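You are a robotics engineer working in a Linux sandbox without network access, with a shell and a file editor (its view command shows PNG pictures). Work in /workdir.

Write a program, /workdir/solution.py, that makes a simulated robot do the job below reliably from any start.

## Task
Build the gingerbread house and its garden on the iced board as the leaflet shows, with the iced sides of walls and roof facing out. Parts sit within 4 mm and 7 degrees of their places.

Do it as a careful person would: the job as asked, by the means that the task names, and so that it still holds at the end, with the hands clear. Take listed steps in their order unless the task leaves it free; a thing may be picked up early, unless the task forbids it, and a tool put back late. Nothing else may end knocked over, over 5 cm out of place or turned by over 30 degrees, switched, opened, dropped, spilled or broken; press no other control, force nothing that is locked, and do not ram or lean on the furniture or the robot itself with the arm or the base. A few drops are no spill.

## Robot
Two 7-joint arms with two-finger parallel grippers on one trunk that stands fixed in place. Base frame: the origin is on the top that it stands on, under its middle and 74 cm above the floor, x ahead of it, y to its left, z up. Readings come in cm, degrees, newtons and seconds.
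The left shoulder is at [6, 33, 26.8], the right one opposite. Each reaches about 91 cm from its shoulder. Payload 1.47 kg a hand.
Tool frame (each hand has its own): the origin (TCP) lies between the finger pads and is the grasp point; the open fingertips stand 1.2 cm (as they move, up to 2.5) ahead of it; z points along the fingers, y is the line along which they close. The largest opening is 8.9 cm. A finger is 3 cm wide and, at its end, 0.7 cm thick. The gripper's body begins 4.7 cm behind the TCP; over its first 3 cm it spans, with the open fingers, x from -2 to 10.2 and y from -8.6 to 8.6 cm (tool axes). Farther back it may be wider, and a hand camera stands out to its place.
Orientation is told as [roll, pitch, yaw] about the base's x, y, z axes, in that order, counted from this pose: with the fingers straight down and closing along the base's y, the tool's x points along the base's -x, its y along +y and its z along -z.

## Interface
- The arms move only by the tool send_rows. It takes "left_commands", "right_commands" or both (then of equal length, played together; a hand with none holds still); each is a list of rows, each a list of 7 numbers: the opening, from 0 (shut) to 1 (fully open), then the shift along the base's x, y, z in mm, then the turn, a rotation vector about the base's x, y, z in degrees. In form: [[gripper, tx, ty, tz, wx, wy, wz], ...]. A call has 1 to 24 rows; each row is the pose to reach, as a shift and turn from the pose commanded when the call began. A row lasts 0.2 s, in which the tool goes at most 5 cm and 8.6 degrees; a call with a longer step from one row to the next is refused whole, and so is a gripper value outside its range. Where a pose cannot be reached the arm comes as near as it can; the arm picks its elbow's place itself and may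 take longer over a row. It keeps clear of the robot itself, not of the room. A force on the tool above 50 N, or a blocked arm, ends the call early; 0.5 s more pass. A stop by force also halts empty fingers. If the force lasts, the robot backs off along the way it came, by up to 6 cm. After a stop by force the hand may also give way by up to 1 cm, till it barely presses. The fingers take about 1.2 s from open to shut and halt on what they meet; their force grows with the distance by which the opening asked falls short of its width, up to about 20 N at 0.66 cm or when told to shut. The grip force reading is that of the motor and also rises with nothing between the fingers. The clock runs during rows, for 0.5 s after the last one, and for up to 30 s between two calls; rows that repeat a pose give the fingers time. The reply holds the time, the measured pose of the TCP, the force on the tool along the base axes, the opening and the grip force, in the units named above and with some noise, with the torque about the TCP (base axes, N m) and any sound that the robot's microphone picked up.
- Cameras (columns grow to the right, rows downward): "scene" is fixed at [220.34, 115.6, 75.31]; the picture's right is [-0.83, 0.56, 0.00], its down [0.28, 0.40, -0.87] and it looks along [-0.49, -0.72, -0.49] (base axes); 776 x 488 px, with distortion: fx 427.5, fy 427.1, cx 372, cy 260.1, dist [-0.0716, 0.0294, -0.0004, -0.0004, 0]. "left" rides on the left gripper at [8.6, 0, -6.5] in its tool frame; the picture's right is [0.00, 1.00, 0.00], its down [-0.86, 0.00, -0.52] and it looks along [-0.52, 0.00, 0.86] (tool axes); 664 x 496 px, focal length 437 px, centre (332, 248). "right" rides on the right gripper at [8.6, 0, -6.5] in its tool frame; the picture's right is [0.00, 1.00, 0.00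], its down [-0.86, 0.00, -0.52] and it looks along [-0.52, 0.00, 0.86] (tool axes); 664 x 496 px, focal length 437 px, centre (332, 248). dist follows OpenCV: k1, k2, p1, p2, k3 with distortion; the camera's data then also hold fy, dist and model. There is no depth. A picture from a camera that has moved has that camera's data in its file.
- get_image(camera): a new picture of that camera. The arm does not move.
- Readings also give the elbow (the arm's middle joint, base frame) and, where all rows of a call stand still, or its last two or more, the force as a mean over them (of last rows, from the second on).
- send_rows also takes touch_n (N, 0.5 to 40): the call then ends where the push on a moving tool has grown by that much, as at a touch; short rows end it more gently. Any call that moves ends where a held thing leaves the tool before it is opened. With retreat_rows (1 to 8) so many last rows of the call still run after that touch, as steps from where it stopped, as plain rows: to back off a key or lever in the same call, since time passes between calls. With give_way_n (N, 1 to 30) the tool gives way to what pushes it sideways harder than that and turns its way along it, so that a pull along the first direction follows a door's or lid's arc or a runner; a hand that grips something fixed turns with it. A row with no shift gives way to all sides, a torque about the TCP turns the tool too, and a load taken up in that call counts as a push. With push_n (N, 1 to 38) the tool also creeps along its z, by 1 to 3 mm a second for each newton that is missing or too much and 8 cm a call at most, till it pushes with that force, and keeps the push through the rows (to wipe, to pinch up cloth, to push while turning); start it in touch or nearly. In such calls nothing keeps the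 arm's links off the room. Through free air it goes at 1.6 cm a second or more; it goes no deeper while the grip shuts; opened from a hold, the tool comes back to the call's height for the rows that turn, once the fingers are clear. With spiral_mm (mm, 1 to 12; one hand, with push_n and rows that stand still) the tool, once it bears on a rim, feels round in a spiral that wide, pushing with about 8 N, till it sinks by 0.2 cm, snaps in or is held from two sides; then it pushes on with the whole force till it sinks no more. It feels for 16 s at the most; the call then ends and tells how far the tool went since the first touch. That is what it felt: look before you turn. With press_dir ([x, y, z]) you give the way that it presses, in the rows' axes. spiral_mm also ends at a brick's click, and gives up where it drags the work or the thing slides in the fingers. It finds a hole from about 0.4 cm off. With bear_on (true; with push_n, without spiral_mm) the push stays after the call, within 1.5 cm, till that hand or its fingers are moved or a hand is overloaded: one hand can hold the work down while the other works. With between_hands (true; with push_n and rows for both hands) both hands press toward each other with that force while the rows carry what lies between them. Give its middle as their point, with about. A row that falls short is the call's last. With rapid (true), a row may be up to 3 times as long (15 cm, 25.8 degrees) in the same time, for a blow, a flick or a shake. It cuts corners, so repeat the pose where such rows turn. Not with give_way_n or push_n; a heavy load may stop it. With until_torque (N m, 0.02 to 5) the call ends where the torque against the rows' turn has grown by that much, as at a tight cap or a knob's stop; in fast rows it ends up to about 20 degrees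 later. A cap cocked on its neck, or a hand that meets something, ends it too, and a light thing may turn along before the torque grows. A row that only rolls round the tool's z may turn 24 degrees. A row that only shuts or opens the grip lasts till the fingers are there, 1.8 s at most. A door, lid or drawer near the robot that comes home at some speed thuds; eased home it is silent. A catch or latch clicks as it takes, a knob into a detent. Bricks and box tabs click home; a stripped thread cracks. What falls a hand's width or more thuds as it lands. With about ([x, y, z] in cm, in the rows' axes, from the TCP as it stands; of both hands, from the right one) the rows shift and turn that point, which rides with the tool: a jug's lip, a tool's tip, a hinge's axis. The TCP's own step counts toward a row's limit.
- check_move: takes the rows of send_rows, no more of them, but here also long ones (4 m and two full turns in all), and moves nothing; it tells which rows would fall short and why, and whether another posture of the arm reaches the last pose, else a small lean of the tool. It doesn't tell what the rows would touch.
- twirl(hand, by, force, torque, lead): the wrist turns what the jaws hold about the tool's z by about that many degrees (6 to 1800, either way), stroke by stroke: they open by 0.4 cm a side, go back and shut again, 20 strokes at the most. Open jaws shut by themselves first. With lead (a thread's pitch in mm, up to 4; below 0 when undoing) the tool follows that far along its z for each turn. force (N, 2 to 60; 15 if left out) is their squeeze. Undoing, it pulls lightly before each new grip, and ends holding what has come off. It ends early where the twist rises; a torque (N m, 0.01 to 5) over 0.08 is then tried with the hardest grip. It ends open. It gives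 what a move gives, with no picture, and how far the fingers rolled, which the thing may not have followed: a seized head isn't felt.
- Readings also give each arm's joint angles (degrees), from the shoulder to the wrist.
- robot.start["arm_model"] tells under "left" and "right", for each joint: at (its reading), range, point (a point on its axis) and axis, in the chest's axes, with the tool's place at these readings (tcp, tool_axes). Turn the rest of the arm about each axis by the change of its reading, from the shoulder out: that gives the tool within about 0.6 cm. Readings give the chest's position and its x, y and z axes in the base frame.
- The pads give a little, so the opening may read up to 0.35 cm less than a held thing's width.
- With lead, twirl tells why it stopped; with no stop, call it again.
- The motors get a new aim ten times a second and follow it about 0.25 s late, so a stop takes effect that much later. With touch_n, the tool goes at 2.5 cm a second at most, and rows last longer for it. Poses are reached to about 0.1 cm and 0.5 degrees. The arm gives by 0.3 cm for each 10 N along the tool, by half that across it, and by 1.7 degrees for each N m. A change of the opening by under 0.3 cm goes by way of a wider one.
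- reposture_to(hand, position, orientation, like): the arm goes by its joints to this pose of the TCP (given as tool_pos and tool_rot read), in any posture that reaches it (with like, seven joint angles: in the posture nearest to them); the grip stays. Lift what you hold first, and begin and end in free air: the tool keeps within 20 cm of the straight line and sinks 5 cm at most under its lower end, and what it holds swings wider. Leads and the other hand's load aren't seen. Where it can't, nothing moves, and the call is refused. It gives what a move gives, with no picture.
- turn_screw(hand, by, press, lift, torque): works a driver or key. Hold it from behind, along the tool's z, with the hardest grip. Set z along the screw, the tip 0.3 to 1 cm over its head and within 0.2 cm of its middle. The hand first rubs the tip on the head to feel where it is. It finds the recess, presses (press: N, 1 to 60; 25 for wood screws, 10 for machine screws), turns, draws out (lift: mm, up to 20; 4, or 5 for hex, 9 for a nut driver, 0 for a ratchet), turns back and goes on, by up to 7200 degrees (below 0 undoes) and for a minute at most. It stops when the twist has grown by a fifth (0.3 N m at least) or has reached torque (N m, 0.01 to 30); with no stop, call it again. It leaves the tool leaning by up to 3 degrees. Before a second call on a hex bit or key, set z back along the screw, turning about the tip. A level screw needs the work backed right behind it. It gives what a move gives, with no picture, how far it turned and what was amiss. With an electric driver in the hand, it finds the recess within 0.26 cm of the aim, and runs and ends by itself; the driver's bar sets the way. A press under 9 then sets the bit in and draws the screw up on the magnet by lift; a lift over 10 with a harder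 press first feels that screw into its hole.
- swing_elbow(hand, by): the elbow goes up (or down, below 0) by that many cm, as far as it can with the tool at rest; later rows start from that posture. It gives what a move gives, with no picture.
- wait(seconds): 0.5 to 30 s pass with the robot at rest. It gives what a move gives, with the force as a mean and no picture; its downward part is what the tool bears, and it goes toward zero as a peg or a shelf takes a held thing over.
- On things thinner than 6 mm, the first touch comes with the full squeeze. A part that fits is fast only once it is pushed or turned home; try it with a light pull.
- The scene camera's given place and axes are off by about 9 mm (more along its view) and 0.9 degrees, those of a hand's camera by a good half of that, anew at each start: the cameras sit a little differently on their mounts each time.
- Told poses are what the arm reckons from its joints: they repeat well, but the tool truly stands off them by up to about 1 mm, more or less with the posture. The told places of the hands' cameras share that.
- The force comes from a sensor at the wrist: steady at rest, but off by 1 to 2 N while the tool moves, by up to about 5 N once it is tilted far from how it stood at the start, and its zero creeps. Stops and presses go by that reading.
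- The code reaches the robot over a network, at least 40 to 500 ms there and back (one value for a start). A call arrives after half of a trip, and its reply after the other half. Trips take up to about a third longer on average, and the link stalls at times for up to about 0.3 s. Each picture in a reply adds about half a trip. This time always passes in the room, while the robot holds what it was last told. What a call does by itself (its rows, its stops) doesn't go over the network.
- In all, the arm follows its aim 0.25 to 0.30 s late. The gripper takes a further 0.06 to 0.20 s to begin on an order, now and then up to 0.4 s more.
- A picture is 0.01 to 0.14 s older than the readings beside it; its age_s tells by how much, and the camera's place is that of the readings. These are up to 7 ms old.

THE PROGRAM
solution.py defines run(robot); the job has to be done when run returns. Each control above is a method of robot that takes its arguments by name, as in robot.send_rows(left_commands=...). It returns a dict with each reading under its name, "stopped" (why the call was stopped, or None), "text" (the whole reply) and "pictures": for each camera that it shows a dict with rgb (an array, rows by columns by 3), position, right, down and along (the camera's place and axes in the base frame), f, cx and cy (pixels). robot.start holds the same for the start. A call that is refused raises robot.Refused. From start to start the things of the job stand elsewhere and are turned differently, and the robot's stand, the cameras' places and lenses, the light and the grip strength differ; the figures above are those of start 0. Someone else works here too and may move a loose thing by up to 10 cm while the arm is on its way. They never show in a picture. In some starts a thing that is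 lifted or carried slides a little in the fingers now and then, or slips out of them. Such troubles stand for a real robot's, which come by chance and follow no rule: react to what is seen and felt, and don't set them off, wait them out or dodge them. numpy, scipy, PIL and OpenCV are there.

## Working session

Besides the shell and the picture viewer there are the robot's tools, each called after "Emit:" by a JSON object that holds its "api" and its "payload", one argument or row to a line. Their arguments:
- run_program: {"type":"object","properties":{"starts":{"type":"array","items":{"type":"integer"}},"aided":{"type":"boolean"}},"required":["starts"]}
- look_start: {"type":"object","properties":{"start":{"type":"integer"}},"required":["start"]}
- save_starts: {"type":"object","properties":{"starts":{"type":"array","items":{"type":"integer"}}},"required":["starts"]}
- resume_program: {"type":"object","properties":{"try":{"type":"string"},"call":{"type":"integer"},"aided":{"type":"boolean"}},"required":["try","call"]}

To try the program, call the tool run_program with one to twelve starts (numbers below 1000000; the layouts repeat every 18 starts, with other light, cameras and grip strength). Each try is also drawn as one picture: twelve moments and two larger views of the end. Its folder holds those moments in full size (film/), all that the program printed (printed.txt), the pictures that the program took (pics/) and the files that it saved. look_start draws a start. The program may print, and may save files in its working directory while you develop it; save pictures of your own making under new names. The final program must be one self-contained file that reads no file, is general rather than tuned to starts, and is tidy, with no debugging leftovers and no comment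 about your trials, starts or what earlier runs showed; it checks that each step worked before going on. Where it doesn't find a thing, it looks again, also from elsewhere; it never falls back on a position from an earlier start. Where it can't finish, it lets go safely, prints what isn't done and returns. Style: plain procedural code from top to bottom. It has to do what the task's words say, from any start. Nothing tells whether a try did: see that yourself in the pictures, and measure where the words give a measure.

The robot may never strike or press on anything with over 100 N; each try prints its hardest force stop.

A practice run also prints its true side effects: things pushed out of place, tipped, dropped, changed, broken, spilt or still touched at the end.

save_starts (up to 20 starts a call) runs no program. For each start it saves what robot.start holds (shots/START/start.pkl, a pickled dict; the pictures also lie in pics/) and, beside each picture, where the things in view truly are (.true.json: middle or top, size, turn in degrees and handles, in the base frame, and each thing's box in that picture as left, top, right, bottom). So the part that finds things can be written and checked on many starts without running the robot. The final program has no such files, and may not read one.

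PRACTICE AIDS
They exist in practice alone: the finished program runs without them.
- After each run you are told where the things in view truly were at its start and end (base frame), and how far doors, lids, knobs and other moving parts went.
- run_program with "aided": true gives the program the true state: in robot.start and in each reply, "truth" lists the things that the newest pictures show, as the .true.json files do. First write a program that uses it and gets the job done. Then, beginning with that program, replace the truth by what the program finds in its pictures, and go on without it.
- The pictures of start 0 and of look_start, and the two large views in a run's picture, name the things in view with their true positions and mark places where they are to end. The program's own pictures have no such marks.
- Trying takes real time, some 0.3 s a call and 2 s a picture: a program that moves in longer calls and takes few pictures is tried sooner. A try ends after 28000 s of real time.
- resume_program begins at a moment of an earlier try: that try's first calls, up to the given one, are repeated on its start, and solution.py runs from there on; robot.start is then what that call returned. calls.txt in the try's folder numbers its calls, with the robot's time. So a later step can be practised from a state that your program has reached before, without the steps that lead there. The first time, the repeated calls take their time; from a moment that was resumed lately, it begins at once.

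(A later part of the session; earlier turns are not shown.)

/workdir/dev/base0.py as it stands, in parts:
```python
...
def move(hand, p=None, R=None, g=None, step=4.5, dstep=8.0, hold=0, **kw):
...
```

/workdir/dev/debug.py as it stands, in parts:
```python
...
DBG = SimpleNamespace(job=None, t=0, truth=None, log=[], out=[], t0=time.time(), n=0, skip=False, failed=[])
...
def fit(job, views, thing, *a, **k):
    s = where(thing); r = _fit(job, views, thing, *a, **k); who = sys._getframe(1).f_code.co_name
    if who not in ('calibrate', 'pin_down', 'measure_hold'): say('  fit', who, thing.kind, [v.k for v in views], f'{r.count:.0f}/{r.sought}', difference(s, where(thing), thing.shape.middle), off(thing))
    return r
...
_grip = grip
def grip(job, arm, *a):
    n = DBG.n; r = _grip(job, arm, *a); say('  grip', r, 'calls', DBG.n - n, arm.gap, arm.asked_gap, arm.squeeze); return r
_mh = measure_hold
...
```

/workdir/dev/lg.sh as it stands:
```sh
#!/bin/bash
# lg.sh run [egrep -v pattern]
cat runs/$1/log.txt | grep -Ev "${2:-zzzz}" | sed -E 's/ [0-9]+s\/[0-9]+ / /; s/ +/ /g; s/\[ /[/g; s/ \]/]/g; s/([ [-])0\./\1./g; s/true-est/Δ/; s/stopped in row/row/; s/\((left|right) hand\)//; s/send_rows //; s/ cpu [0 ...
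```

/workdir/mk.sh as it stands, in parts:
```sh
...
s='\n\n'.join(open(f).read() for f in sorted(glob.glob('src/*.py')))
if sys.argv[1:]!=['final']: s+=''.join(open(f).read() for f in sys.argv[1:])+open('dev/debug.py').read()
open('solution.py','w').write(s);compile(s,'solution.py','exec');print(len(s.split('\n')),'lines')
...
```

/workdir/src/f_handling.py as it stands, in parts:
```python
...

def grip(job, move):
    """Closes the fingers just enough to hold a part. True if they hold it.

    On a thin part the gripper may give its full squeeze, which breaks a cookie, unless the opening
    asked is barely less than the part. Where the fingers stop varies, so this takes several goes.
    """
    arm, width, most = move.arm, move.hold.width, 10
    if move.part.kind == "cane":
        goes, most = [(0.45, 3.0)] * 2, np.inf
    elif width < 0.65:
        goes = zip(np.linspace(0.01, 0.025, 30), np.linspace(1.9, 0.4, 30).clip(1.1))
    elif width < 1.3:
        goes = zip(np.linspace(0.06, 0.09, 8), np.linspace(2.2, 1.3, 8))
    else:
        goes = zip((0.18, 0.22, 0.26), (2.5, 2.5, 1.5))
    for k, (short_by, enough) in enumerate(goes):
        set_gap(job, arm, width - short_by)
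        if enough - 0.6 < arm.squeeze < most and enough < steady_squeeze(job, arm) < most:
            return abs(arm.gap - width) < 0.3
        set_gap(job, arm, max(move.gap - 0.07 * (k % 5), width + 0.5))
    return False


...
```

Emit:
{"api": "run_program", "payload": {
  "starts": [0,2,3,6,7,8,10,11,14,15,16,17],
  "aided": true
}}

```text
start 0: the program ran to its end; ended at 135 s after 66 calls; force stops 0; side effects: gh chimney is still touched; picture: runs/023_start0/film.png
truly, at the start (base frame, cm): iced board middle [44.2, 5.7, 0.9], turned 102.0 degrees; gable with doorway middle [42.6, -33.4, 6.2], turned 86.0 degrees; gable with window middle [35.2, -32.8, 6.2], turned 86.0 degrees; red door cookie middle [44.2, 40.6, 3.2], turned 91.0 degrees; chimney cookie middle [47.5, 21.4, 2.7], turned 116.0 degrees; side wall cookie middle [50.6, -34.0, 3.8], turned 86.0 degrees; roof cookie middle [43.7, -19.4, 4.4], turned 86.0 degrees; tree cookie with a foot middle [43.9, 27.5, 3.6], turned 91.0 degrees; tree cookie with a tip middle [37.9, 27.4, 3.8], turned 91.0 degrees; candy cane middle [40.3, 55.3, 0.5], turned -71.0 degrees; side wall cookie middle [51.7, -20.0, 3.8], turned 86.0 degrees; roof cookie middle [36.2, -18.8, 4.4], turned 86.0 degrees; tree cookie with a foot middle [43.8, 34.0, 3.6], turned 91.0 degrees; tree cookie with a tip middle [37.8, 33.9, 3.8], turned 91.0 degrees; candy cane middle [61.3, 58.3, 0.5], turned -13.0 degrees; gumdrop middle [52.8, 34.2, 3.3], turned 91.0 degrees
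truly, at the end (base frame, cm): iced board middle [44.2, 5.7, 0.9], turned 102.0 degrees; gable with doorway middle [42.6, -33.4, 6.2], turned 86.0 degrees; gable with window middle [35.2, -32.8, 6.2], turned 86.0 degrees; red door cookie middle [44.2, 40.6, 3.2], turned 91.0 degrees; chimney cookie middle [47.5, 21.4, 2.7], turned 115.0 degrees; side wall cookie middle [50.6, -34.0, 3.8], turned 86.0 degrees; roof cookie middle [43.7, -19.4, 4.4], turned 86.0 degrees; tree cookie with a foot middle [43.9, 27.5, 3.6], turned 91.0 degrees; tree cookie with a tip middle [37.9, 27.4, 3.8], turned 91.0 degrees; candy cane middle [40.3, 55.3, 0.5], turned -71.0 degrees; side wall cookie middle [51.7, -20.0, 3.8], turned 86.0 degrees; roof cookie middle [36.2, -18.8, 4.4], turned 86.0 degrees; tree cookie with a foot middle [43.8, 34.0, 3.6], turned 91.0 degrees; tree cookie with a tip middle [37.8, 33.9, 3.8], turned 91.0 degrees; candy cane middle [61.3, 58.3, 0.5], turned -13.0 degrees; gumdrop middle [52.8, 34.2, 3.3], turned 91.0 degrees
e.process_time(); r = f(*a, **k); t = time.process_time() - t
                                 ~^^^^^^^^^
  File "solution.py", line 1566, in take
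    if not (reach_round(job, move) and grip(job, move)):
                                       ~~~~^^^^^^^^^^^
  File "solution.py", line 1882, in grip
    n = DBG.n; r = _grip(job, arm, *a); say('  grip', r, 'calls', DBG.n - n, arm.gap, arm.asked_gap, arm.squeeze); return r
                                                                                      ^^^^^^^^^^^^^
AttributeError: 'types.SimpleNamespace' object has no attribute 'asked_gap'

[66 135s/217 p22] END

start 2: the program ran to its end; ended at 149 s after 68 calls; force stops 0; side effects: gh back is still touched; picture: runs/023_start2/film.png
truly, at the start (base frame, cm): iced board middle [45.0, -7.2, 0.9], turned 92.0 degrees; gable with doorway middle [42.2, -44.2, 6.2], turned 89.0 degrees; gable with window middle [34.8, -44.0, 6.2], turned 89.0 degrees; red door cookie middle [45.8, 30.2, 3.2], turned 85.0 degrees; chimney cookie middle [26.2, 36.4, 2.1], turned -10.0 degrees; side wall cookie middle [50.2, -44.4, 3.8], turned 89.0 degrees; roof cookie middle [42.6, -30.2, 4.4], turned 89.0 degrees; tree cookie with a foot middle [44.2, 17.3, 3.6], turned 85.0 degrees; tree cookie with a tip middle [38.2, 17.8, 3.8], turned 85.0 degrees; candy cane middle [58.6, 13.8, 0.5], turned 156.0 degrees; side wall cookie middle [50.6, -30.4, 3.8], turned 89.0 degrees; roof cookie middle [35.1, -30.1, 4.4], turned 89.0 degrees; tree cookie with a foot middle [44.7, 23.7, 3.6], turned 85.0 degrees; tree cookie with a tip middle [38.8, 24.3, 3.8], turned 85.0 degrees; candy cane middle [27.7, 31.0, 0.5], turned -112.0 degrees; gumdrop middle [53.7, 22.9, 3.3], turned 85.0 degrees
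truly, at the end (base frame, cm): iced board middle [45.0, -7.2, 0.9], turned 92.0 degrees; gable with doorway middle [42.2, -44.2, 6.2], turned 89.0 degrees; gable with window middle [34.8, -44.0, 6.2], turned 88.0 degrees; red door cookie middle [45.8, 30.2, 3.2], turned 85.0 degrees; chimney cookie middle [26.2, 36.4, 2.1], turned -10.0 degrees; side wall cookie middle [50.2, -44.4, 3.8], turned 89.0 degrees; roof cookie middle [42.6, -30.2, 4.4], turned 89.0 degrees; tree cookie with a foot middle [44.2, 17.3, 3.6], turned 85.0 degrees; tree cookie with a tip middle [38.2, 17.8, 3.8], turned 85.0 degrees; candy cane middle [58.6, 13.8, 0.5], turned 156.0 degrees; side wall cookie middle [50.6, -30.4, 3.8], turned 89.0 degrees; roof cookie middle [35.1, -30.1, 4.4], turned 89.0 degrees; tree cookie with a foot middle [44.7, 23.7, 3.6], turned 85.0 degrees; tree cookie with a tip middle [38.8, 24.3, 3.8], turned 85.0 degrees; candy cane middle [27.7, 31.0, 0.5], turned -112.0 degrees; gumdrop middle [53.7, 22.9, 3.3], turned 85.0 degrees
e.process_time(); r = f(*a, **k); t = time.process_time() - t
                                 ~^^^^^^^^^
  File "solution.py", line 1566, in take
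    if not (reach_round(job, move) and grip(job, move)):
                                       ~~~~^^^^^^^^^^^
  File "solution.py", line 1882, in grip
    n = DBG.n; r = _grip(job, arm, *a); say('  grip', r, 'calls', DBG.n - n, arm.gap, arm.asked_gap, arm.squeeze); return r
                                                                                      ^^^^^^^^^^^^^
AttributeError: 'types.SimpleNamespace' object has no attribute 'asked_gap'

[68 148s/229 p21] END

start 3: the program ran to its end; ended at 127 s after 69 calls; force stops 0; side effects: gh back is still touched; picture: runs/023_start3/film.png
truly, at the start (base frame, cm): iced board middle [46.0, -2.8, 0.9], turned 91.0 degrees; gable with doorway middle [47.6, -40.3, 6.2], turned 99.0 degrees; gable with window middle [40.1, -41.5, 6.2], turned 99.0 degrees; red door cookie middle [45.6, 30.9, 3.2], turned 90.0 degrees; chimney cookie middle [44.0, 45.7, 1.3], turned -177.0 degrees; side wall cookie middle [55.4, -39.0, 3.8], turned 99.0 degrees; roof cookie middle [45.3, -26.5, 4.4], turned 99.0 degrees; tree cookie with a foot middle [45.1, 17.9, 3.6], turned 90.0 degrees; tree cookie with a tip middle [39.1, 17.8, 3.8], turned 90.0 degrees; candy cane middle [40.6, 50.7, 0.5], turned 56.0 degrees; side wall cookie middle [53.2, -25.2, 3.8], turned 99.0 degrees; roof cookie middle [37.9, -27.7, 4.4], turned 99.0 degrees; tree cookie with a foot middle [45.1, 24.4, 3.6], turned 90.0 degrees; tree cookie with a tip middle [39.1, 24.3, 3.8], turned 90.0 degrees; candy cane middle [26.9, 30.2, 0.5], turned 26.0 degrees; gumdrop middle [54.1, 24.4, 3.3], turned 90.0 degrees
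truly, at the end (base frame, cm): iced board middle [46.0, -2.8, 0.9], turned 91.0 degrees; gable with doorway middle [47.6, -40.3, 6.2], turned 99.0 degrees; gable with window middle [40.1, -41.5, 6.2], turned 99.0 degrees; red door cookie middle [45.6, 30.9, 3.2], turned 90.0 degrees; chimney cookie middle [44.0, 45.7, 1.3], turned -177.0 degrees; side wall cookie middle [55.4, -39.0, 3.8], turned 99.0 degrees; roof cookie middle [45.3, -26.5, 4.4], turned 99.0 degrees; tree cookie with a foot middle [45.1, 17.9, 3.6], turned 90.0 degrees; tree cookie with a tip middle [39.1, 17.8, 3.8], turned 90.0 degrees; candy cane middle [40.6, 50.7, 0.5], turned 56.0 degrees; side wall cookie middle [53.2, -25.2, 3.8], turned 99.0 degrees; roof cookie middle [37.9, -27.7, 4.4], turned 99.0 degrees; tree cookie with a foot middle [45.1, 24.4, 3.6], turned 90.0 degrees; tree cookie with a tip middle [39.1, 24.3, 3.8], turned 90.0 degrees; candy cane middle [26.9, 30.2, 0.5], turned 26.0 degrees; gumdrop middle [54.1, 24.4, 3.3], turned 90.0 degrees
e.process_time(); r = f(*a, **k); t = time.process_time() - t
                                 ~^^^^^^^^^
  File "solution.py", line 1566, in take
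    if not (reach_round(job, move) and grip(job, move)):
                                       ~~~~^^^^^^^^^^^
  File "solution.py", line 1882, in grip
    n = DBG.n; r = _grip(job, arm, *a); say('  grip', r, 'calls', DBG.n - n, arm.gap, arm.asked_gap, arm.squeeze); return r
                                                                                      ^^^^^^^^^^^^^
AttributeError: 'types.SimpleNamespace' object has no attribute 'asked_gap'

[69 127s/198 p21] END

start 6: the program ran to its end; ended at 217 s after 107 calls; force stops 0; side effects: gh back is still touched; picture: runs/023_start6/film.png
truly, at the start (base frame, cm): iced board middle [54.2, 20.1, 0.9], turned 80.0 degrees; gable with doorway middle [48.2, -17.6, 6.2], turned 93.0 degrees; gable with window middle [40.7, -18.0, 6.2], turned 93.0 degrees; red door cookie middle [50.0, 54.5, 3.2], turned 90.0 degrees; chimney cookie middle [55.0, 27.2, 3.9], turned -122.0 degrees; side wall cookie middle [56.2, -17.1, 3.8], turned 93.0 degrees; roof cookie middle [47.4, -3.6, 4.4], turned 93.0 degrees; tree cookie with a foot middle [49.5, 41.5, 3.6], turned 90.0 degrees; tree cookie with a tip middle [43.5, 41.5, 3.8], turned 90.0 degrees; candy cane middle [31.4, 62.6, 0.5], turned 143.0 degrees; side wall cookie middle [55.4, -3.1, 3.8], turned 93.0 degrees; roof cookie middle [39.9, -4.0, 4.4], turned 93.0 degrees; tree cookie with a foot middle [49.5, 48.0, 3.6], turned 90.0 degrees; tree cookie with a tip middle [43.5, 48.0, 3.8], turned 90.0 degrees; candy cane middle [33.5, 56.7, 0.5], turned -144.0 degrees; gumdrop middle [58.5, 48.0, 3.3], turned 90.0 degrees
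truly, at the end (base frame, cm): iced board middle [54.2, 20.1, 0.9], turned 80.0 degrees; gable with doorway middle [48.2, -17.6, 6.2], turned 93.0 degrees; gable with window middle [40.8, -18.0, 6.2], turned 93.0 degrees; red door cookie middle [50.0, 54.5, 3.2], turned 90.0 degrees; chimney cookie middle [55.0, 27.2, 3.9], turned -122.0 degrees; side wall cookie middle [56.2, -17.1, 3.8], turned 93.0 degrees; roof cookie middle [47.4, -3.6, 4.4], turned 93.0 degrees; tree cookie with a foot middle [49.5, 41.5, 3.6], turned 90.0 degrees; tree cookie with a tip middle [43.5, 41.5, 3.8], turned 90.0 degrees; candy cane middle [31.4, 62.6, 0.5], turned 143.0 degrees; side wall cookie middle [55.4, -3.1, 3.8], turned 93.0 degrees; roof cookie middle [39.9, -4.0, 4.4], turned 93.0 degrees; tree cookie with a foot middle [49.5, 48.0, 3.6], turned 90.0 degrees; tree cookie with a tip middle [43.5, 48.0, 3.8], turned 90.0 degrees; candy cane middle [33.5, 56.7, 0.5], turned -144.0 degrees; gumdrop middle [58.5, 48.0, 3.3], turned 90.0 degrees
e.process_time(); r = f(*a, **k); t = time.process_time() - t
                                 ~^^^^^^^^^
  File "solution.py", line 1566, in take
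    if not (reach_round(job, move) and grip(job, move)):
                                       ~~~~^^^^^^^^^^^
  File "solution.py", line 1882, in grip
    n = DBG.n; r = _grip(job, arm, *a); say('  grip', r, 'calls', DBG.n - n, arm.gap, arm.asked_gap, arm.squeeze); return r
                                                                                      ^^^^^^^^^^^^^
AttributeError: 'types.SimpleNamespace' object has no attribute 'asked_gap'

[107 217s/306 p41] END

start 7: the program ran to its end; ended at 145 s after 60 calls; force stops 0; side effects: gh cane1 is still touched; picture: runs/023_start7/film.png
truly, at the start (base frame, cm): iced board middle [43.0, -3.0, 0.9], turned 90.0 degrees; gable with doorway middle [47.4, -40.4, 6.2], turned 92.0 degrees; gable with window middle [39.9, -40.6, 6.2], turned 92.0 degrees; red door cookie middle [43.6, 31.8, 3.2], turned 83.0 degrees; chimney cookie middle [62.9, 23.1, 2.1], turned -84.0 degrees; side wall cookie middle [55.4, -40.2, 3.8], turned 92.0 degrees; roof cookie middle [47.0, -26.4, 4.4], turned 92.0 degrees; tree cookie with a foot middle [41.7, 19.0, 3.6], turned 83.0 degrees; tree cookie with a tip middle [35.7, 19.6, 3.8], turned 83.0 degrees; candy cane middle [58.5, 9.9, 0.5], turned 110.0 degrees; side wall cookie middle [55.0, -26.2, 3.8], turned 92.0 degrees; roof cookie middle [39.5, -26.6, 4.4], turned 92.0 degrees; tree cookie with a foot middle [42.4, 25.4, 3.6], turned 83.0 degrees; tree cookie with a tip middle [36.4, 26.1, 3.8], turned 83.0 degrees; candy cane middle [44.7, 10.7, 1.6], turned -144.0 degrees; gumdrop middle [51.3, 24.4, 3.3], turned 83.0 degrees
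truly, at the end (base frame, cm): iced board middle [43.0, -3.0, 0.9], turned 90.0 degrees; gable with doorway middle [47.4, -40.4, 6.2], turned 92.0 degrees; gable with window middle [39.9, -40.6, 6.2], turned 92.0 degrees; red door cookie middle [43.6, 31.8, 3.2], turned 83.0 degrees; chimney cookie middle [62.9, 23.1, 2.1], turned -84.0 degrees; side wall cookie middle [55.4, -40.2, 3.8], turned 92.0 degrees; roof cookie middle [47.0, -26.4, 4.4], turned 92.0 degrees; tree cookie with a foot middle [41.7, 19.0, 3.6], turned 83.0 degrees; tree cookie with a tip middle [35.7, 19.6, 3.8], turned 83.0 degrees; candy cane middle [58.5, 9.9, 0.5], turned 110.0 degrees; side wall cookie middle [55.0, -26.2, 3.8], turned 92.0 degrees; roof cookie middle [39.5, -26.6, 4.4], turned 92.0 degrees; tree cookie with a foot middle [42.4, 25.4, 3.6], turned 83.0 degrees; tree cookie with a tip middle [36.4, 26.1, 3.8], turned 83.0 degrees; candy cane middle [44.7, 10.7, 1.7], turned -144.0 degrees; gumdrop middle [51.3, 24.4, 3.3], turned 83.0 degrees
e.process_time(); r = f(*a, **k); t = time.process_time() - t
                                 ~^^^^^^^^^
  File "solution.py", line 1566, in take
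    if not (reach_round(job, move) and grip(job, move)):
                                       ~~~~^^^^^^^^^^^
  File "solution.py", line 1882, in grip
    n = DBG.n; r = _grip(job, arm, *a); say('  grip', r, 'calls', DBG.n - n, arm.gap, arm.asked_gap, arm.squeeze); return r
                                                                                      ^^^^^^^^^^^^^
AttributeError: 'types.SimpleNamespace' object has no attribute 'asked_gap'

[60 145s/211 p22] END

start 8: the program ran to its end; ended at 150 s after 72 calls; force stops 0; side effects: gh back is still touched; picture: runs/023_start8/film.png
truly, at the start (base frame, cm): iced board middle [40.3, -5.8, 0.9], turned 135.0 degrees; gable with doorway middle [65.6, -34.5, 6.2], turned 124.0 degrees; gable with window middle [59.4, -38.7, 6.2], turned 124.0 degrees; red door cookie middle [18.0, 17.3, 3.2], turned 135.0 degrees; chimney cookie middle [4.6, 10.1, 2.1], turned -136.0 degrees; side wall cookie middle [72.2, -30.0, 3.8], turned 124.0 degrees; roof cookie middle [57.7, -22.9, 4.4], turned 124.0 degrees; tree cookie with a foot middle [26.9, 7.8, 3.6], turned 135.0 degrees; tree cookie with a tip middle [22.6, 3.5, 3.8], turned 135.0 degrees; candy cane middle [36.3, 19.6, 0.5], turned -147.0 degrees; side wall cookie middle [64.3, -18.4, 3.8], turned 124.0 degrees; roof cookie middle [51.5, -27.2, 4.4], turned 124.0 degrees; tree cookie with a foot middle [22.3, 12.4, 3.6], turned 135.0 degrees; tree cookie with a tip middle [18.0, 8.1, 3.8], turned 135.0 degrees; candy cane middle [26.7, 31.2, 0.5], turned -126.0 degrees; gumdrop middle [28.6, 18.7, 3.3], turned 135.0 degrees
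truly, at the end (base frame, cm): iced board middle [40.3, -5.8, 0.9], turned 135.0 degrees; gable with doorway middle [65.6, -34.5, 6.2], turned 124.0 degrees; gable with window middle [59.3, -38.7, 6.2], turned 124.0 degrees; red door cookie middle [18.0, 17.3, 3.2], turned 135.0 degrees; chimney cookie middle [4.6, 10.1, 2.1], turned -136.0 degrees; side wall cookie middle [72.2, -30.0, 3.8], turned 124.0 degrees; roof cookie middle [57.7, -22.9, 4.4], turned 124.0 degrees; tree cookie with a foot middle [26.9, 7.8, 3.6], turned 135.0 degrees; tree cookie with a tip middle [22.6, 3.5, 3.8], turned 135.0 degrees; candy cane middle [36.3, 19.6, 0.5], turned -147.0 degrees; side wall cookie middle [64.3, -18.4, 3.8], turned 124.0 degrees; roof cookie middle [51.5, -27.2, 4.4], turned 124.0 degrees; tree cookie with a foot middle [22.3, 12.4, 3.6], turned 135.0 degrees; tree cookie with a tip middle [18.0, 8.1, 3.8], turned 135.0 degrees; candy cane middle [26.7, 31.2, 0.5], turned -126.0 degrees; gumdrop middle [28.6, 18.7, 3.3], turned 135.0 degrees
e.process_time(); r = f(*a, **k); t = time.process_time() - t
                                 ~^^^^^^^^^
  File "solution.py", line 1566, in take
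    if not (reach_round(job, move) and grip(job, move)):
                                       ~~~~^^^^^^^^^^^
  File "solution.py", line 1882, in grip
    n = DBG.n; r = _grip(job, arm, *a); say('  grip', r, 'calls', DBG.n - n, arm.gap, arm.asked_gap, arm.squeeze); return r
                                                                                      ^^^^^^^^^^^^^
AttributeError: 'types.SimpleNamespace' object has no attribute 'asked_gap'

[72 150s/233 p21] END

start 10: the program ran to its end; ended at 144 s after 63 calls; force stops 0; side effects: gh back is still touched; picture: runs/023_start10/film.png
truly, at the start (base frame, cm): iced board middle [41.7, -3.0, 0.9], turned 92.0 degrees; gable with doorway middle [41.3, -41.5, 6.2], turned 88.0 degrees; gable with window middle [33.8, -41.2, 6.2], turned 88.0 degrees; red door cookie middle [44.2, 37.0, 3.2], turned 76.0 degrees; chimney cookie middle [31.7, 42.3, 1.9], turned -54.0 degrees; side wall cookie middle [49.3, -41.9, 3.8], turned 88.0 degrees; roof cookie middle [41.9, -27.5, 4.4], turned 88.0 degrees; tree cookie with a foot middle [40.6, 24.5, 3.6], turned 76.0 degrees; tree cookie with a tip middle [34.7, 25.9, 3.8], turned 76.0 degrees; candy cane middle [59.9, 8.2, 0.5], turned -73.0 degrees; side wall cookie middle [49.9, -27.9, 3.8], turned 88.0 degrees; roof cookie middle [34.4, -27.2, 4.4], turned 88.0 degrees; tree cookie with a foot middle [42.1, 30.8, 3.6], turned 76.0 degrees; tree cookie with a tip middle [36.3, 32.2, 3.8], turned 76.0 degrees; candy cane middle [30.5, 34.4, 0.5], turned -41.0 degrees; gumdrop middle [50.9, 28.6, 3.3], turned 76.0 degrees
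truly, at the end (base frame, cm): iced board middle [41.7, -3.0, 0.9], turned 92.0 degrees; gable with doorway middle [41.3, -41.5, 6.2], turned 88.0 degrees; gable with window middle [33.8, -41.2, 6.2], turned 87.0 degrees; red door cookie middle [44.2, 37.0, 3.2], turned 76.0 degrees; chimney cookie middle [31.7, 42.3, 1.9], turned -54.0 degrees; side wall cookie middle [49.3, -41.9, 3.8], turned 88.0 degrees; roof cookie middle [41.9, -27.5, 4.4], turned 88.0 degrees; tree cookie with a foot middle [40.6, 24.5, 3.6], turned 76.0 degrees; tree cookie with a tip middle [34.7, 25.9, 3.8], turned 76.0 degrees; candy cane middle [59.9, 8.2, 0.5], turned -73.0 degrees; side wall cookie middle [49.9, -27.9, 3.8], turned 88.0 degrees; roof cookie middle [34.4, -27.2, 4.4], turned 88.0 degrees; tree cookie with a foot middle [42.1, 30.8, 3.6], turned 76.0 degrees; tree cookie with a tip middle [36.3, 32.2, 3.8], turned 76.0 degrees; candy cane middle [30.5, 34.4, 0.5], turned -41.0 degrees; gumdrop middle [50.9, 28.6, 3.3], turned 76.0 degrees
e.process_time(); r = f(*a, **k); t = time.process_time() - t
                                 ~^^^^^^^^^
  File "solution.py", line 1566, in take
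    if not (reach_round(job, move) and grip(job, move)):
                                       ~~~~^^^^^^^^^^^
  File "solution.py", line 1882, in grip
    n = DBG.n; r = _grip(job, arm, *a); say('  grip', r, 'calls', DBG.n - n, arm.gap, arm.asked_gap, arm.squeeze); return r
                                                                                      ^^^^^^^^^^^^^
AttributeError: 'types.SimpleNamespace' object has no attribute 'asked_gap'

[63 143s/226 p21] END

start 11: the program ran to its end; ended at 158 s after 72 calls; force stops 0; side effects: gh back is still touched; picture: runs/023_start11/film.png
truly, at the start (base frame, cm): iced board middle [48.7, 2.0, 0.9], turned -3.0 degrees; gable with doorway middle [41.8, -34.0, 6.2], turned 70.0 degrees; gable with window middle [34.7, -31.5, 6.2], turned 70.0 degrees; red door cookie middle [45.0, 34.5, 3.2], turned 90.0 degrees; chimney cookie middle [55.0, 47.2, 2.1], turned 72.0 degrees; side wall cookie middle [49.3, -36.8, 3.8], turned 70.0 degrees; roof cookie middle [46.6, -20.9, 4.4], turned 70.0 degrees; tree cookie with a foot middle [44.5, 21.5, 3.6], turned 90.0 degrees; tree cookie with a tip middle [38.5, 21.5, 3.8], turned 90.0 degrees; candy cane middle [58.6, 40.9, 2.3], turned -68.0 degrees; side wall cookie middle [54.1, -23.7, 3.8], turned 70.0 degrees; roof cookie middle [39.6, -18.3, 4.4], turned 70.0 degrees; tree cookie with a foot middle [44.5, 28.0, 3.6], turned 90.0 degrees; tree cookie with a tip middle [38.5, 28.0, 3.8], turned 90.0 degrees; candy cane middle [33.5, 40.5, 0.5], turned 15.0 degrees; gumdrop middle [53.5, 28.0, 3.3], turned 90.0 degrees
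truly, at the end (base frame, cm): iced board middle [48.7, 2.0, 0.9], turned -3.0 degrees; gable with doorway middle [41.8, -34.0, 6.2], turned 70.0 degrees; gable with window middle [34.7, -31.4, 6.2], turned 70.0 degrees; red door cookie middle [45.0, 34.5, 3.2], turned 90.0 degrees; chimney cookie middle [55.0, 47.2, 2.1], turned 72.0 degrees; side wall cookie middle [49.3, -36.8, 3.8], turned 70.0 degrees; roof cookie middle [46.6, -20.9, 4.4], turned 70.0 degrees; tree cookie with a foot middle [44.5, 21.5, 3.6], turned 90.0 degrees; tree cookie with a tip middle [38.5, 21.5, 3.8], turned 90.0 degrees; candy cane middle [58.6, 40.9, 2.3], turned -68.0 degrees; side wall cookie middle [54.1, -23.7, 3.8], turned 70.0 degrees; roof cookie middle [39.6, -18.3, 4.4], turned 70.0 degrees; tree cookie with a foot middle [44.5, 28.0, 3.6], turned 90.0 degrees; tree cookie with a tip middle [38.5, 28.0, 3.8], turned 90.0 degrees; candy cane middle [33.5, 40.5, 0.5], turned 15.0 degrees; gumdrop middle [53.5, 28.0, 3.3], turned 90.0 degrees
e.process_time(); r = f(*a, **k); t = time.process_time() - t
                                 ~^^^^^^^^^
  File "solution.py", line 1566, in take
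    if not (reach_round(job, move) and grip(job, move)):
                                       ~~~~^^^^^^^^^^^
  File "solution.py", line 1882, in grip
    n = DBG.n; r = _grip(job, arm, *a); say('  grip', r, 'calls', DBG.n - n, arm.gap, arm.asked_gap, arm.squeeze); return r
                                                                                      ^^^^^^^^^^^^^
AttributeError: 'types.SimpleNamespace' object has no attribute 'asked_gap'

[72 158s/221 p21] END

start 14: the program ran to its end; ended at 127 s after 62 calls; force stops 0; side effects: gh back is still touched; picture: runs/023_start14/film.png
truly, at the start (base frame, cm): iced board middle [48.8, -14.1, 0.9], turned 91.0 degrees; gable with doorway middle [42.9, -54.4, 6.2], turned 99.0 degrees; gable with window middle [35.4, -55.5, 6.2], turned 99.0 degrees; red door cookie middle [45.0, 19.5, 3.2], turned 90.0 degrees; chimney cookie middle [40.8, 32.5, 1.3], turned 171.0 degrees; side wall cookie middle [50.8, -53.2, 3.8], turned 99.0 degrees; roof cookie middle [40.8, -40.5, 4.4], turned 99.0 degrees; tree cookie with a foot middle [44.5, 6.5, 3.6], turned 90.0 degrees; tree cookie with a tip middle [38.5, 6.5, 3.8], turned 90.0 degrees; candy cane middle [34.2, 3.8, 0.5], turned -19.0 degrees; side wall cookie middle [48.7, -39.4, 3.8], turned 99.0 degrees; roof cookie middle [33.4, -41.7, 4.4], turned 99.0 degrees; tree cookie with a foot middle [44.5, 13.0, 3.6], turned 90.0 degrees; tree cookie with a tip middle [38.5, 13.0, 3.8], turned 90.0 degrees; candy cane middle [59.8, 7.2, 0.5], turned 174.0 degrees; gumdrop middle [53.5, 13.0, 3.3], turned 90.0 degrees
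truly, at the end (base frame, cm): iced board middle [48.8, -14.1, 0.9], turned 91.0 degrees; gable with doorway middle [42.9, -54.4, 6.2], turned 99.0 degrees; gable with window middle [35.4, -55.5, 6.2], turned 99.0 degrees; red door cookie middle [45.0, 19.5, 3.2], turned 90.0 degrees; chimney cookie middle [40.8, 32.5, 1.3], turned 171.0 degrees; side wall cookie middle [50.8, -53.2, 3.8], turned 99.0 degrees; roof cookie middle [40.8, -40.5, 4.4], turned 99.0 degrees; tree cookie with a foot middle [44.5, 6.5, 3.6], turned 90.0 degrees; tree cookie with a tip middle [38.5, 6.5, 3.8], turned 90.0 degrees; side wall cookie middle [48.7, -39.4, 3.8], turned 99.0 degrees; roof cookie middle [33.4, -41.7, 4.4], turned 99.0 degrees; tree cookie with a foot middle [44.5, 13.0, 3.6], turned 90.0 degrees; tree cookie with a tip middle [38.5, 13.0, 3.8], turned 90.0 degrees; candy cane middle [59.8, 7.2, 0.5], turned 174.0 degrees; gumdrop middle [53.5, 13.0, 3.3], turned 90.0 degrees; gumdrop middle [53.5, 7.0, 3.3], turned 90.0 degrees
e.process_time(); r = f(*a, **k); t = time.process_time() - t
                                 ~^^^^^^^^^
  File "solution.py", line 1566, in take
    if not (reach_round(job, move) and grip(job, move)):
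                                       ~~~~^^^^^^^^^^^
  File "solution.py", line 1882, in grip
    n = DBG.n; r = _grip(job, arm, *a); say('  grip', r, 'calls', DBG.n - n, arm.gap, arm.asked_gap, arm.squeeze); return r
                                                                                      ^^^^^^^^^^^^^
AttributeError: 'types.SimpleNamespace' object has no attribute 'asked_gap'

[62 127s/187 p21] END

start 15: the program ran to its end; ended at 155 s after 73 calls; force stops 0; side effects: gh back is still touched; picture: runs/023_start15/film.png
truly, at the start (base frame, cm): iced board middle [48.3, 6.4, 0.9], turned 83.0 degrees; gable with doorway middle [45.0, -32.3, 6.2], turned 98.0 degrees; gable with window middle [37.6, -33.4, 6.2], turned 98.0 degrees; red door cookie middle [45.0, 39.5, 3.2], turned 90.0 degrees; chimney cookie middle [55.1, 52.1, 2.1], turned 79.0 degrees; side wall cookie middle [52.9, -31.1, 3.8], turned 98.0 degrees; roof cookie middle [42.9, -18.4, 4.4], turned 98.0 degrees; tree cookie with a foot middle [44.5, 26.5, 3.6], turned 90.0 degrees; tree cookie with a tip middle [38.5, 26.5, 3.8], turned 90.0 degrees; candy cane middle [62.6, 35.3, 0.5], turned 11.0 degrees; side wall cookie middle [50.9, -17.2, 3.8], turned 98.0 degrees; roof cookie middle [35.5, -19.5, 4.4], turned 98.0 degrees; tree cookie with a foot middle [44.5, 33.0, 3.6], turned 90.0 degrees; tree cookie with a tip middle [38.5, 33.0, 3.8], turned 90.0 degrees; candy cane middle [21.5, 36.9, 0.5], turned -79.0 degrees; gumdrop middle [53.5, 33.0, 3.3], turned 90.0 degrees
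truly, at the end (base frame, cm): iced board middle [48.3, 6.4, 0.9], turned 83.0 degrees; gable with doorway middle [45.0, -32.3, 6.2], turned 98.0 degrees; gable with window middle [37.6, -33.4, 6.2], turned 99.0 degrees; red door cookie middle [45.0, 39.5, 3.2], turned 90.0 degrees; chimney cookie middle [55.1, 52.1, 2.1], turned 79.0 degrees; side wall cookie middle [52.9, -31.1, 3.8], turned 98.0 degrees; roof cookie middle [42.9, -18.4, 4.4], turned 98.0 degrees; tree cookie with a foot middle [44.5, 26.5, 3.6], turned 90.0 degrees; tree cookie with a tip middle [38.5, 26.5, 3.8], turned 90.0 degrees; candy cane middle [62.6, 35.3, 0.5], turned 11.0 degrees; side wall cookie middle [50.9, -17.2, 3.8], turned 98.0 degrees; roof cookie middle [35.5, -19.5, 4.4], turned 98.0 degrees; tree cookie with a foot middle [44.5, 33.0, 3.6], turned 90.0 degrees; tree cookie with a tip middle [38.5, 33.0, 3.8], turned 90.0 degrees; candy cane middle [21.5, 36.9, 0.5], turned -79.0 degrees; gumdrop middle [53.5, 33.0, 3.3], turned 90.0 degrees
e.process_time(); r = f(*a, **k); t = time.process_time() - t
                                 ~^^^^^^^^^
  File "solution.py", line 1566, in take
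    if not (reach_round(job, move) and grip(job, move)):
                                       ~~~~^^^^^^^^^^^
  File "solution.py", line 1882, in grip
    n = DBG.n; r = _grip(job, arm, *a); say('  grip', r, 'calls', DBG.n - n, arm.gap, arm.asked_gap, arm.squeeze); return r
                                                                                      ^^^^^^^^^^^^^
AttributeError: 'types.SimpleNamespace' object has no attribute 'asked_gap'

[73 155s/233 p21] END

start 16: the program ran to its end; ended at 133 s after 67 calls; force stops 0; side effects: gh back is still touched; picture: runs/023_start16/film.png
truly, at the start (base frame, cm): iced board middle [47.5, -4.4, 0.9], turned 12.0 degrees; gable with doorway middle [45.1, -40.7, 6.2], turned 80.0 degrees; gable with window middle [37.8, -39.4, 6.2], turned 80.0 degrees; red door cookie middle [45.0, 29.5, 3.2], turned 90.0 degrees; chimney cookie middle [33.7, 21.2, 2.1], turned -102.0 degrees; side wall cookie middle [53.0, -42.2, 3.8], turned 80.0 degrees; roof cookie middle [47.7, -27.0, 4.4], turned 80.0 degrees; tree cookie with a foot middle [44.5, 16.5, 3.6], turned 90.0 degrees; tree cookie with a tip middle [38.5, 16.5, 3.8], turned 90.0 degrees; candy cane middle [32.9, 50.0, 0.5], turned 128.0 degrees; side wall cookie middle [55.6, -28.4, 3.8], turned 80.0 degrees; roof cookie middle [40.3, -25.6, 4.4], turned 80.0 degrees; tree cookie with a foot middle [44.5, 23.0, 3.6], turned 90.0 degrees; tree cookie with a tip middle [38.5, 23.0, 3.8], turned 90.0 degrees; candy cane middle [50.6, 47.0, 0.5], turned 19.0 degrees; gumdrop middle [53.5, 23.0, 3.3], turned 90.0 degrees
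truly, at the end (base frame, cm): iced board middle [47.5, -4.4, 0.9], turned 12.0 degrees; gable with doorway middle [45.1, -40.7, 6.2], turned 80.0 degrees; gable with window middle [37.8, -39.4, 6.2], turned 80.0 degrees; red door cookie middle [45.0, 29.5, 3.2], turned 90.0 degrees; chimney cookie middle [33.7, 21.2, 2.1], turned -102.0 degrees; side wall cookie middle [53.0, -42.2, 3.8], turned 80.0 degrees; roof cookie middle [47.7, -27.0, 4.4], turned 80.0 degrees; tree cookie with a foot middle [44.5, 16.5, 3.6], turned 90.0 degrees; tree cookie with a tip middle [38.5, 16.5, 3.8], turned 90.0 degrees; candy cane middle [32.9, 50.0, 0.5], turned 128.0 degrees; side wall cookie middle [55.6, -28.4, 3.8], turned 80.0 degrees; roof cookie middle [40.3, -25.6, 4.4], turned 80.0 degrees; tree cookie with a foot middle [44.5, 23.0, 3.6], turned 90.0 degrees; tree cookie with a tip middle [38.5, 23.0, 3.8], turned 90.0 degrees; candy cane middle [50.6, 47.0, 0.5], turned 19.0 degrees; gumdrop middle [53.5, 23.0, 3.3], turned 90.0 degrees
e.process_time(); r = f(*a, **k); t = time.process_time() - t
                                 ~^^^^^^^^^
  File "solution.py", line 1566, in take
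    if not (reach_round(job, move) and grip(job, move)):
                                       ~~~~^^^^^^^^^^^
  File "solution.py", line 1882, in grip
    n = DBG.n; r = _grip(job, arm, *a); say('  grip', r, 'calls', DBG.n - n, arm.gap, arm.asked_gap, arm.squeeze); return r
                                                                                      ^^^^^^^^^^^^^
AttributeError: 'types.SimpleNamespace' object has no attribute 'asked_gap'

[67 133s/209 p21] END

start 17: the program ran to its end; ended at 130 s after 64 calls; force stops 0; side effects: gh back is still touched; picture: runs/023_start17/film.png
truly, at the start (base frame, cm): iced board middle [48.0, -6.7, 0.9], turned -6.0 degrees; gable with doorway middle [41.4, -41.1, 6.2], turned 90.0 degrees; gable with window middle [33.9, -41.1, 6.2], turned 90.0 degrees; red door cookie middle [45.0, 29.5, 3.2], turned 90.0 degrees; chimney cookie middle [61.8, 22.4, 1.9], turned -11.0 degrees; side wall cookie middle [49.4, -41.1, 3.8], turned 90.0 degrees; roof cookie middle [41.4, -27.1, 4.4], turned 90.0 degrees; tree cookie with a foot middle [44.5, 16.5, 3.6], turned 90.0 degrees; tree cookie with a tip middle [38.5, 16.5, 3.8], turned 90.0 degrees; candy cane middle [27.2, 32.4, 0.5], turned -169.0 degrees; side wall cookie middle [49.4, -27.1, 3.8], turned 90.0 degrees; roof cookie middle [33.9, -27.1, 4.4], turned 90.0 degrees; tree cookie with a foot middle [44.5, 23.0, 3.6], turned 90.0 degrees; tree cookie with a tip middle [38.5, 23.0, 3.8], turned 90.0 degrees; candy cane middle [62.3, 12.6, 0.5], turned -22.0 degrees; gumdrop middle [53.5, 23.0, 3.3], turned 90.0 degrees
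truly, at the end (base frame, cm): iced board middle [48.0, -6.7, 0.9], turned -6.0 degrees; gable with doorway middle [41.4, -41.1, 6.2], turned 90.0 degrees; gable with window middle [33.9, -41.1, 6.2], turned 90.0 degrees; red door cookie middle [45.0, 29.5, 3.2], turned 90.0 degrees; chimney cookie middle [61.8, 22.4, 1.9], turned -11.0 degrees; side wall cookie middle [49.4, -41.1, 3.8], turned 90.0 degrees; roof cookie middle [41.4, -27.1, 4.4], turned 90.0 degrees; tree cookie with a foot middle [44.5, 16.5, 3.6], turned 90.0 degrees; tree cookie with a tip middle [38.5, 16.5, 3.8], turned 90.0 degrees; candy cane middle [27.2, 32.4, 0.5], turned -169.0 degrees; side wall cookie middle [49.4, -27.1, 3.8], turned 90.0 degrees; roof cookie middle [33.9, -27.1, 4.4], turned 90.0 degrees; tree cookie with a foot middle [44.5, 23.0, 3.6], turned 90.0 degrees; tree cookie with a tip middle [38.5, 23.0, 3.8], turned 90.0 degrees; candy cane middle [62.3, 12.6, 0.5], turned -22.0 degrees; gumdrop middle [53.5, 23.0, 3.3], turned 90.0 degrees
e.process_time(); r = f(*a, **k); t = time.process_time() - t
                                 ~^^^^^^^^^
  File "solution.py", line 1566, in take
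    if not (reach_round(job, move) and grip(job, move)):
                                       ~~~~^^^^^^^^^^^
  File "solution.py", line 1882, in grip
    n = DBG.n; r = _grip(job, arm, *a); say('  grip', r, 'calls', DBG.n - n, arm.gap, arm.asked_gap, arm.squeeze); return r
                                                                                      ^^^^^^^^^^^^^
AttributeError: 'types.SimpleNamespace' object has no attribute 'asked_gap'

[64 130s/205 p21] END
```

```bash
cd /workdir && python3 - <<'EOF'
s=open('dev/debug.py').read()
s=s.replace("""def grip(job, arm, *a):
    n = DBG.n; r = _grip(job, arm, *a);""","""def grip(job, move):
    n = DBG.n; r = _grip(job, move); arm = move.arm;""")
open('dev/debug.py','w').write(s)
EOF
for n in 0 2 3 6 7 8 10 11 14 15 16 17; do echo "== $n"; dev/lg.sh 023_start$n "locate|calibrate .* True|fit survey|fit settle|agree settle|^ |Trace|Attrib|END|^$|fit fit_deck" | sed -E 's/^\[[0-9]+ //; s/pin_down //' | grep -v 'agree still_there back\|gable with the window'; done
```

```text
== 0
p16] chimney True [47.43 21.32 2.7] [.82 -. .57] Δ [.07 .08 .] y116 t55
p18] cane True [40.39 55.2 .49] [-. 1. .] Δ [-.09 .1 .01] y-71 t90
p20] cane True [61.31 58.22 .52] [-. 1. -.] Δ [-.01 .08 -.02] y-13 t90
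p20] next_move ===== None garden rack0.0 left w 2.56 1.50 1.50 2.35 gap 3.96 3.96 hover 1.00
p21] fit still_there chimney [21] 92/96 [-. .04 -. -. -. -.18] Δ [.08 .03 .] y116 t55
p22] agree reach_round chimney [22] 95/97
== 2
p4] travel FAILED right [56.1 -57.5 14.5 135.7 -9.9 79.1 46.2] [-18.5 -32.93 -13.23 119.48 -7.15 92.72 60.]
p4] travel FAILED right [56.1 -57.5 14.5 135.7 -9.9 79.1 46.2] [-18.53 -32.92 -13.2 119.48 -7.13 92.72 150.]
p7] travel FAILED left [-59.8 -60.4 23.6 132.8 -4.8 87. 55.3] [61.76 -55.76 22.23 129.99 -11.81 95.59 74.]
p7] travel FAILED left [-59.8 -60.4 23.6 132.8 -4.8 87. 55.3] [55.35 -57.39 -16.24 132.65 16.21 94.76 -72.]
p7] travel FAILED left [-59.8 -60.4 23.6 132.8 -4.8 87. 55.3] [33.86 -13.76 31.5 96.78 -2.02 124.78 162.]
p7] travel FAILED left [-59.8 -60.4 23.6 132.8 -4.8 87. 55.3] [31.94 -41.56 -5.64 123.94 26.19 108.01 -106.]
p7] travel FAILED left [-59.8 -60.4 23.6 132.8 -4.8 87. 55.3] [66.34 -65.7 16.4 136.54 -10.26 90. 54.]
p7] travel FAILED left [-59.8 -60.4 23.6 132.8 -4.8 87. 55.3] [61.97 -69.67 -13.63 138.88 8.77 87.81 -44.]
p7] travel FAILED left [-59.8 -60.4 23.6 132.8 -4.8 87. 55.3] [30.51 -31.29 -1.32 116.02 24.71 114.39 -124.]
p16] chimney True [26.27 36.49 2.07] [. . 1.] Δ [-.07 -.09 .03] y-10 t0
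p18] cane True [27.69 30.99 .52] [-. 1. -.] Δ [.01 .01 -.02] y-112 t90
p20] cane True [58.57 13.91 .5] [-. 1. -.] Δ [.03 -.11 -.] y156 t90
== 3
p16] chimney True [44.02 45.7 1.29] [-. 1. .] Δ [-.02 -. .01] y-177 t88
p18] cane True [27.02 30.25 .51] [-. 1. .] Δ [-.12 -.05 -.01] y26 t90
p20] cane True [40.62 50.72 .49] [-. 1. -.] Δ [-.02 -.02 .01] y56 t90
== 6
p27] find chimney LOST
p29] cane False [31.63 62.04 .46] [-.33 -.94 .1] Δ [-.23 .56 .04] y143 t90
p38] cane True [31.38 62.02 .48] [. -1. .] Δ [.02 .58 .02] y143 t90
p40] cane True [32.92 57.39 .5] [-. 1. -.] Δ [.58 -.69 .] y-144 t90
== 7
p16] chimney True [62.84 23.1 2.06] [-. -. 1.] Δ [.06 -. .04] y-84 t0
p18] cane True [58.34 9.97 .49] [-. 1. .] Δ [.16 -.07 .01] y110 t90
p19] posture off left 20.41
p20] cane True [44.61 10.78 1.57] [-.22 -.91 .36] Δ [.09 -.08 .03] y-144 t70
p20] next_move ===== None garden rack0 left w .96 1.10 3.65 4.19 gap 1.46 1.46 hover 4
p21] fit still_there cane [21] 70/114 [.02 -.01 -. -. . .09] Δ [.07 -.07 .03] y-144 t70
p22] agree reach_round cane [22] 85/109
== 8
p4] travel FAILED right [53.6 -58.5 15.7 136.1 -8.1 78.8 44.4] [-23.17 -32.41 -10.17 119.54 -5.43 92.45 58.]
p4] travel FAILED right [53.6 -58.5 15.7 136.1 -8.1 78.8 44.4] [-32.68 -31.8 -3.85 119.61 -2.02 92.13 144.]
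p4] travel FAILED right [53.6 -58.5 15.7 136.1 -8.1 78.8 44.4] [-18.53 -32.91 -13.22 119.48 -7.14 92.71 -120.]
p4] travel FAILED right [53.6 -58.5 15.7 136.1 -8.1 78.8 44.4] [-27.89 -32.04 -7.04 119.59 -3.73 92.25 -34.]
p5] travel FAILED right [53.6 -58.5 15.7 136.1 -8.1 78.8 44.4] [-23.17 -32.41 -10.17 119.54 -5.43 92.45 58.]
p5] travel FAILED right [53.6 -58.5 15.7 136.1 -8.1 78.8 44.4] [-32.68 -31.8 -3.85 119.61 -2.02 92.13 144.]
p5] travel FAILED right [53.6 -58.5 15.7 136.1 -8.1 78.8 44.4] [-18.53 -32.91 -13.22 119.48 -7.14 92.71 -120.]
p5] travel FAILED right [53.6 -58.5 15.7 136.1 -8.1 78.8 44.4] [-27.89 -32.04 -7.04 119.59 -3.73 92.25 -34.]
p6] travel FAILED right [53.6 -58.5 15.7 136.1 -8.1 78.8 44.4] [-23.17 -32.41 -10.17 119.54 -5.43 92.45 58.]
p6] travel FAILED right [53.6 -58.5 15.7 136.1 -8.1 78.8 44.4] [-32.68 -31.8 -3.85 119.61 -2.02 92.13 144.]
p6] travel FAILED right [53.6 -58.5 15.7 136.1 -8.1 78.8 44.4] [-18.53 -32.91 -13.22 119.48 -7.14 92.71 -120.]
p6] travel FAILED right [53.6 -58.5 15.7 136.1 -8.1 78.8 44.4] [-27.89 -32.04 -7.04 119.59 -3.73 92.25 -34.]
p7] travel FAILED right [53.6 -58.5 15.7 136.1 -8.1 78.8 44.4] [-23.17 -32.41 -10.17 119.54 -5.43 92.45 58.]
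p7] travel FAILED right [53.6 -58.5 15.7 136.1 -8.1 78.8 44.4] [-32.68 -31.8 -3.85 119.61 -2.02 92.13 144.]
p7] travel FAILED right [53.6 -58.5 15.7 136.1 -8.1 78.8 44.4] [-18.53 -32.91 -13.22 119.48 -7.14 92.71 -120.]
p7] travel FAILED right [53.6 -58.5 15.7 136.1 -8.1 78.8 44.4] [-27.89 -32.04 -7.04 119.59 -3.73 92.25 -34.]
p16] chimney True [4.53 10.11 2.08] [. -. 1.] Δ [.07 -.01 .02] y-136 t0
p18] cane True [26.59 31.19 .49] [-. 1. -.] Δ [.11 .01 .01] y-126 t90
p20] cane True [36.23 19.48 .48] [-. 1. .] Δ [.07 .12 .02] y-147 t90
== 10
p16] chimney True [31.62 42.32 1.88] [-1. . .] Δ [.08 -.02 .02] y-54 t88
p18] cane True [30.48 34.36 .49] [. 1. .] Δ [.02 .04 .01] y-41 t90
p20] cane True [59.86 8.18 .49] [. 1. .] Δ [.04 .02 .01] y-73 t90
== 11
p16] chimney True [55.01 47.21 2.07] [. . 1.] Δ [-.01 -.01 .03] y72 t0
p18] cane True [58.38 41.47 1.44] [-.92 .39 -.] Δ [.22 -.57 .86] y-68 t90
p20] cane True [33.55 40.56 .49] [-. 1. .] Δ [-.05 -.06 .01] y15 t90
== 14
p16] chimney True [40.79 32.55 1.28] [. 1. .] Δ [.01 -.05 .02] y171 t88
p18] cane True [34.27 3.86 .5] [-. 1. -.] Δ [-.07 -.06 -.] y-19 t90
p20] cane True [59.7 7.25 .5] [-. 1. -.] Δ [.1 -.05 -.] y174 t90
== 15
p16] chimney True [55.18 52.1 2.08] [-. -. 1.] Δ [-.08 . .02] y79 t0
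p16] REFUSED reposture_to it found no way there; nothing moved
p17] travel FAILED left [-53.6 -50.9 29. 162.7 23. 85.2 175.] [51.35 -66.36 -49.16 163.06 -42.94 84.58 18.]
p17] travel FAILED left [-53.6 -50.9 29. 162.7 23. 85.2 175.] [52.24 -66.41 -44.34 165.69 -40.87 83.95 2.]
p18] cane True [21.64 36.86 .47] [. 1. .] Δ [-.14 .04 .03] y-79 t90
p20] cane True [62.61 35.38 .5] [-. 1. .] Δ [-.01 -.08 .] y11 t90
== 16
p16] chimney True [33.72 21.19 2.06] [-. -. 1.] Δ [-.02 .01 .04] y-102 t0
p18] cane True [50.63 46.99 .48] [. 1. .] Δ [-.03 .01 .02] y19 t90
p20] cane True [32.83 50.02 .49] [-. 1. .] Δ [.07 -.02 .01] y128 t90
== 17
p16] chimney True [61.77 22.53 1.9] [1. -. .] Δ [.03 -.13 -.] y-11 t88
p18] cane True [62.38 12.72 .51] [-. 1. -.] Δ [-.08 -.12 -.01] y-22 t90
p20] cane True [27.19 32.4 .49] [-. 1. -.] Δ [.01 . .01] y-169 t90
```

```bash
cd /workdir && dev/lg.sh 023_start6 "^ |Trace" | head -12; cat dev/show.py; python3 dev/show.py 023_start6 0.75 3 4 5 6 9 37 38 39 40; python3 - <<'EOF'
from PIL import Image
print(Image.open('/workdir/v/m.png').size)
EOF
```

```text
[6 p1] locate .42 [32.8 28.8] 92.00
[24 p8] locate .36 [32.4 28.8] 92.00
[24 p8] locate .23 [53.6 20.8] 80.00
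[24 p8] locate .57 [48.8 -10.8] 96.00
[24 p8] locate .60 [52. 51.2] 92.00
[31 p11] calibrate left True [.06 .9 -1.03 .1 .57 -.49] Δ [-.09 . -.] y80 t0
[39 p14] calibrate right True [.24 -.47 .42 .15 -.6 .63] Δ [-.16 -.02 .] y80 t0
[39 p14] fit survey house rack [0 1 2 3 4 5 6 7 8] 1768/2051 [.52 .13 .02 -.01 -. -2.61] 
[39 p14] fit survey garden rack [0 1 2 3 4 5 6 7 8] 1160/1243 [.02 -.26 .04 -. -. -2.] 
[67 p27] find chimney LOST
[72 p29] agree settle cane [28 29] 68/232
[72 p29] pin_down cane False [31.63 62.04 .46] [-.33 -.94 .1] Δ [-.23 .56 .04] y143 t90
# show.py run scale cols k1 k2 ...   (overlay uses the state at the next picture with +k)
exec(open('dev/off.py').read())
D=loadrun(sys.argv[1]);ims=[];ks=[]
for a in sys.argv[4:]: ks+=[str(i) for i in range(*map(int,a.split(':')))] if ':' in a else [a]
for a in ks:
    job,v=at(D,abs(int(a)))
    ims.append(v.rgb.astype(np.uint8) if a[0]=='-' else draw(job,v))
mont(ims,cols=int(sys.argv[3]),scale=float(sys.argv[2]),labels=ks)
(1494, 1116)
```

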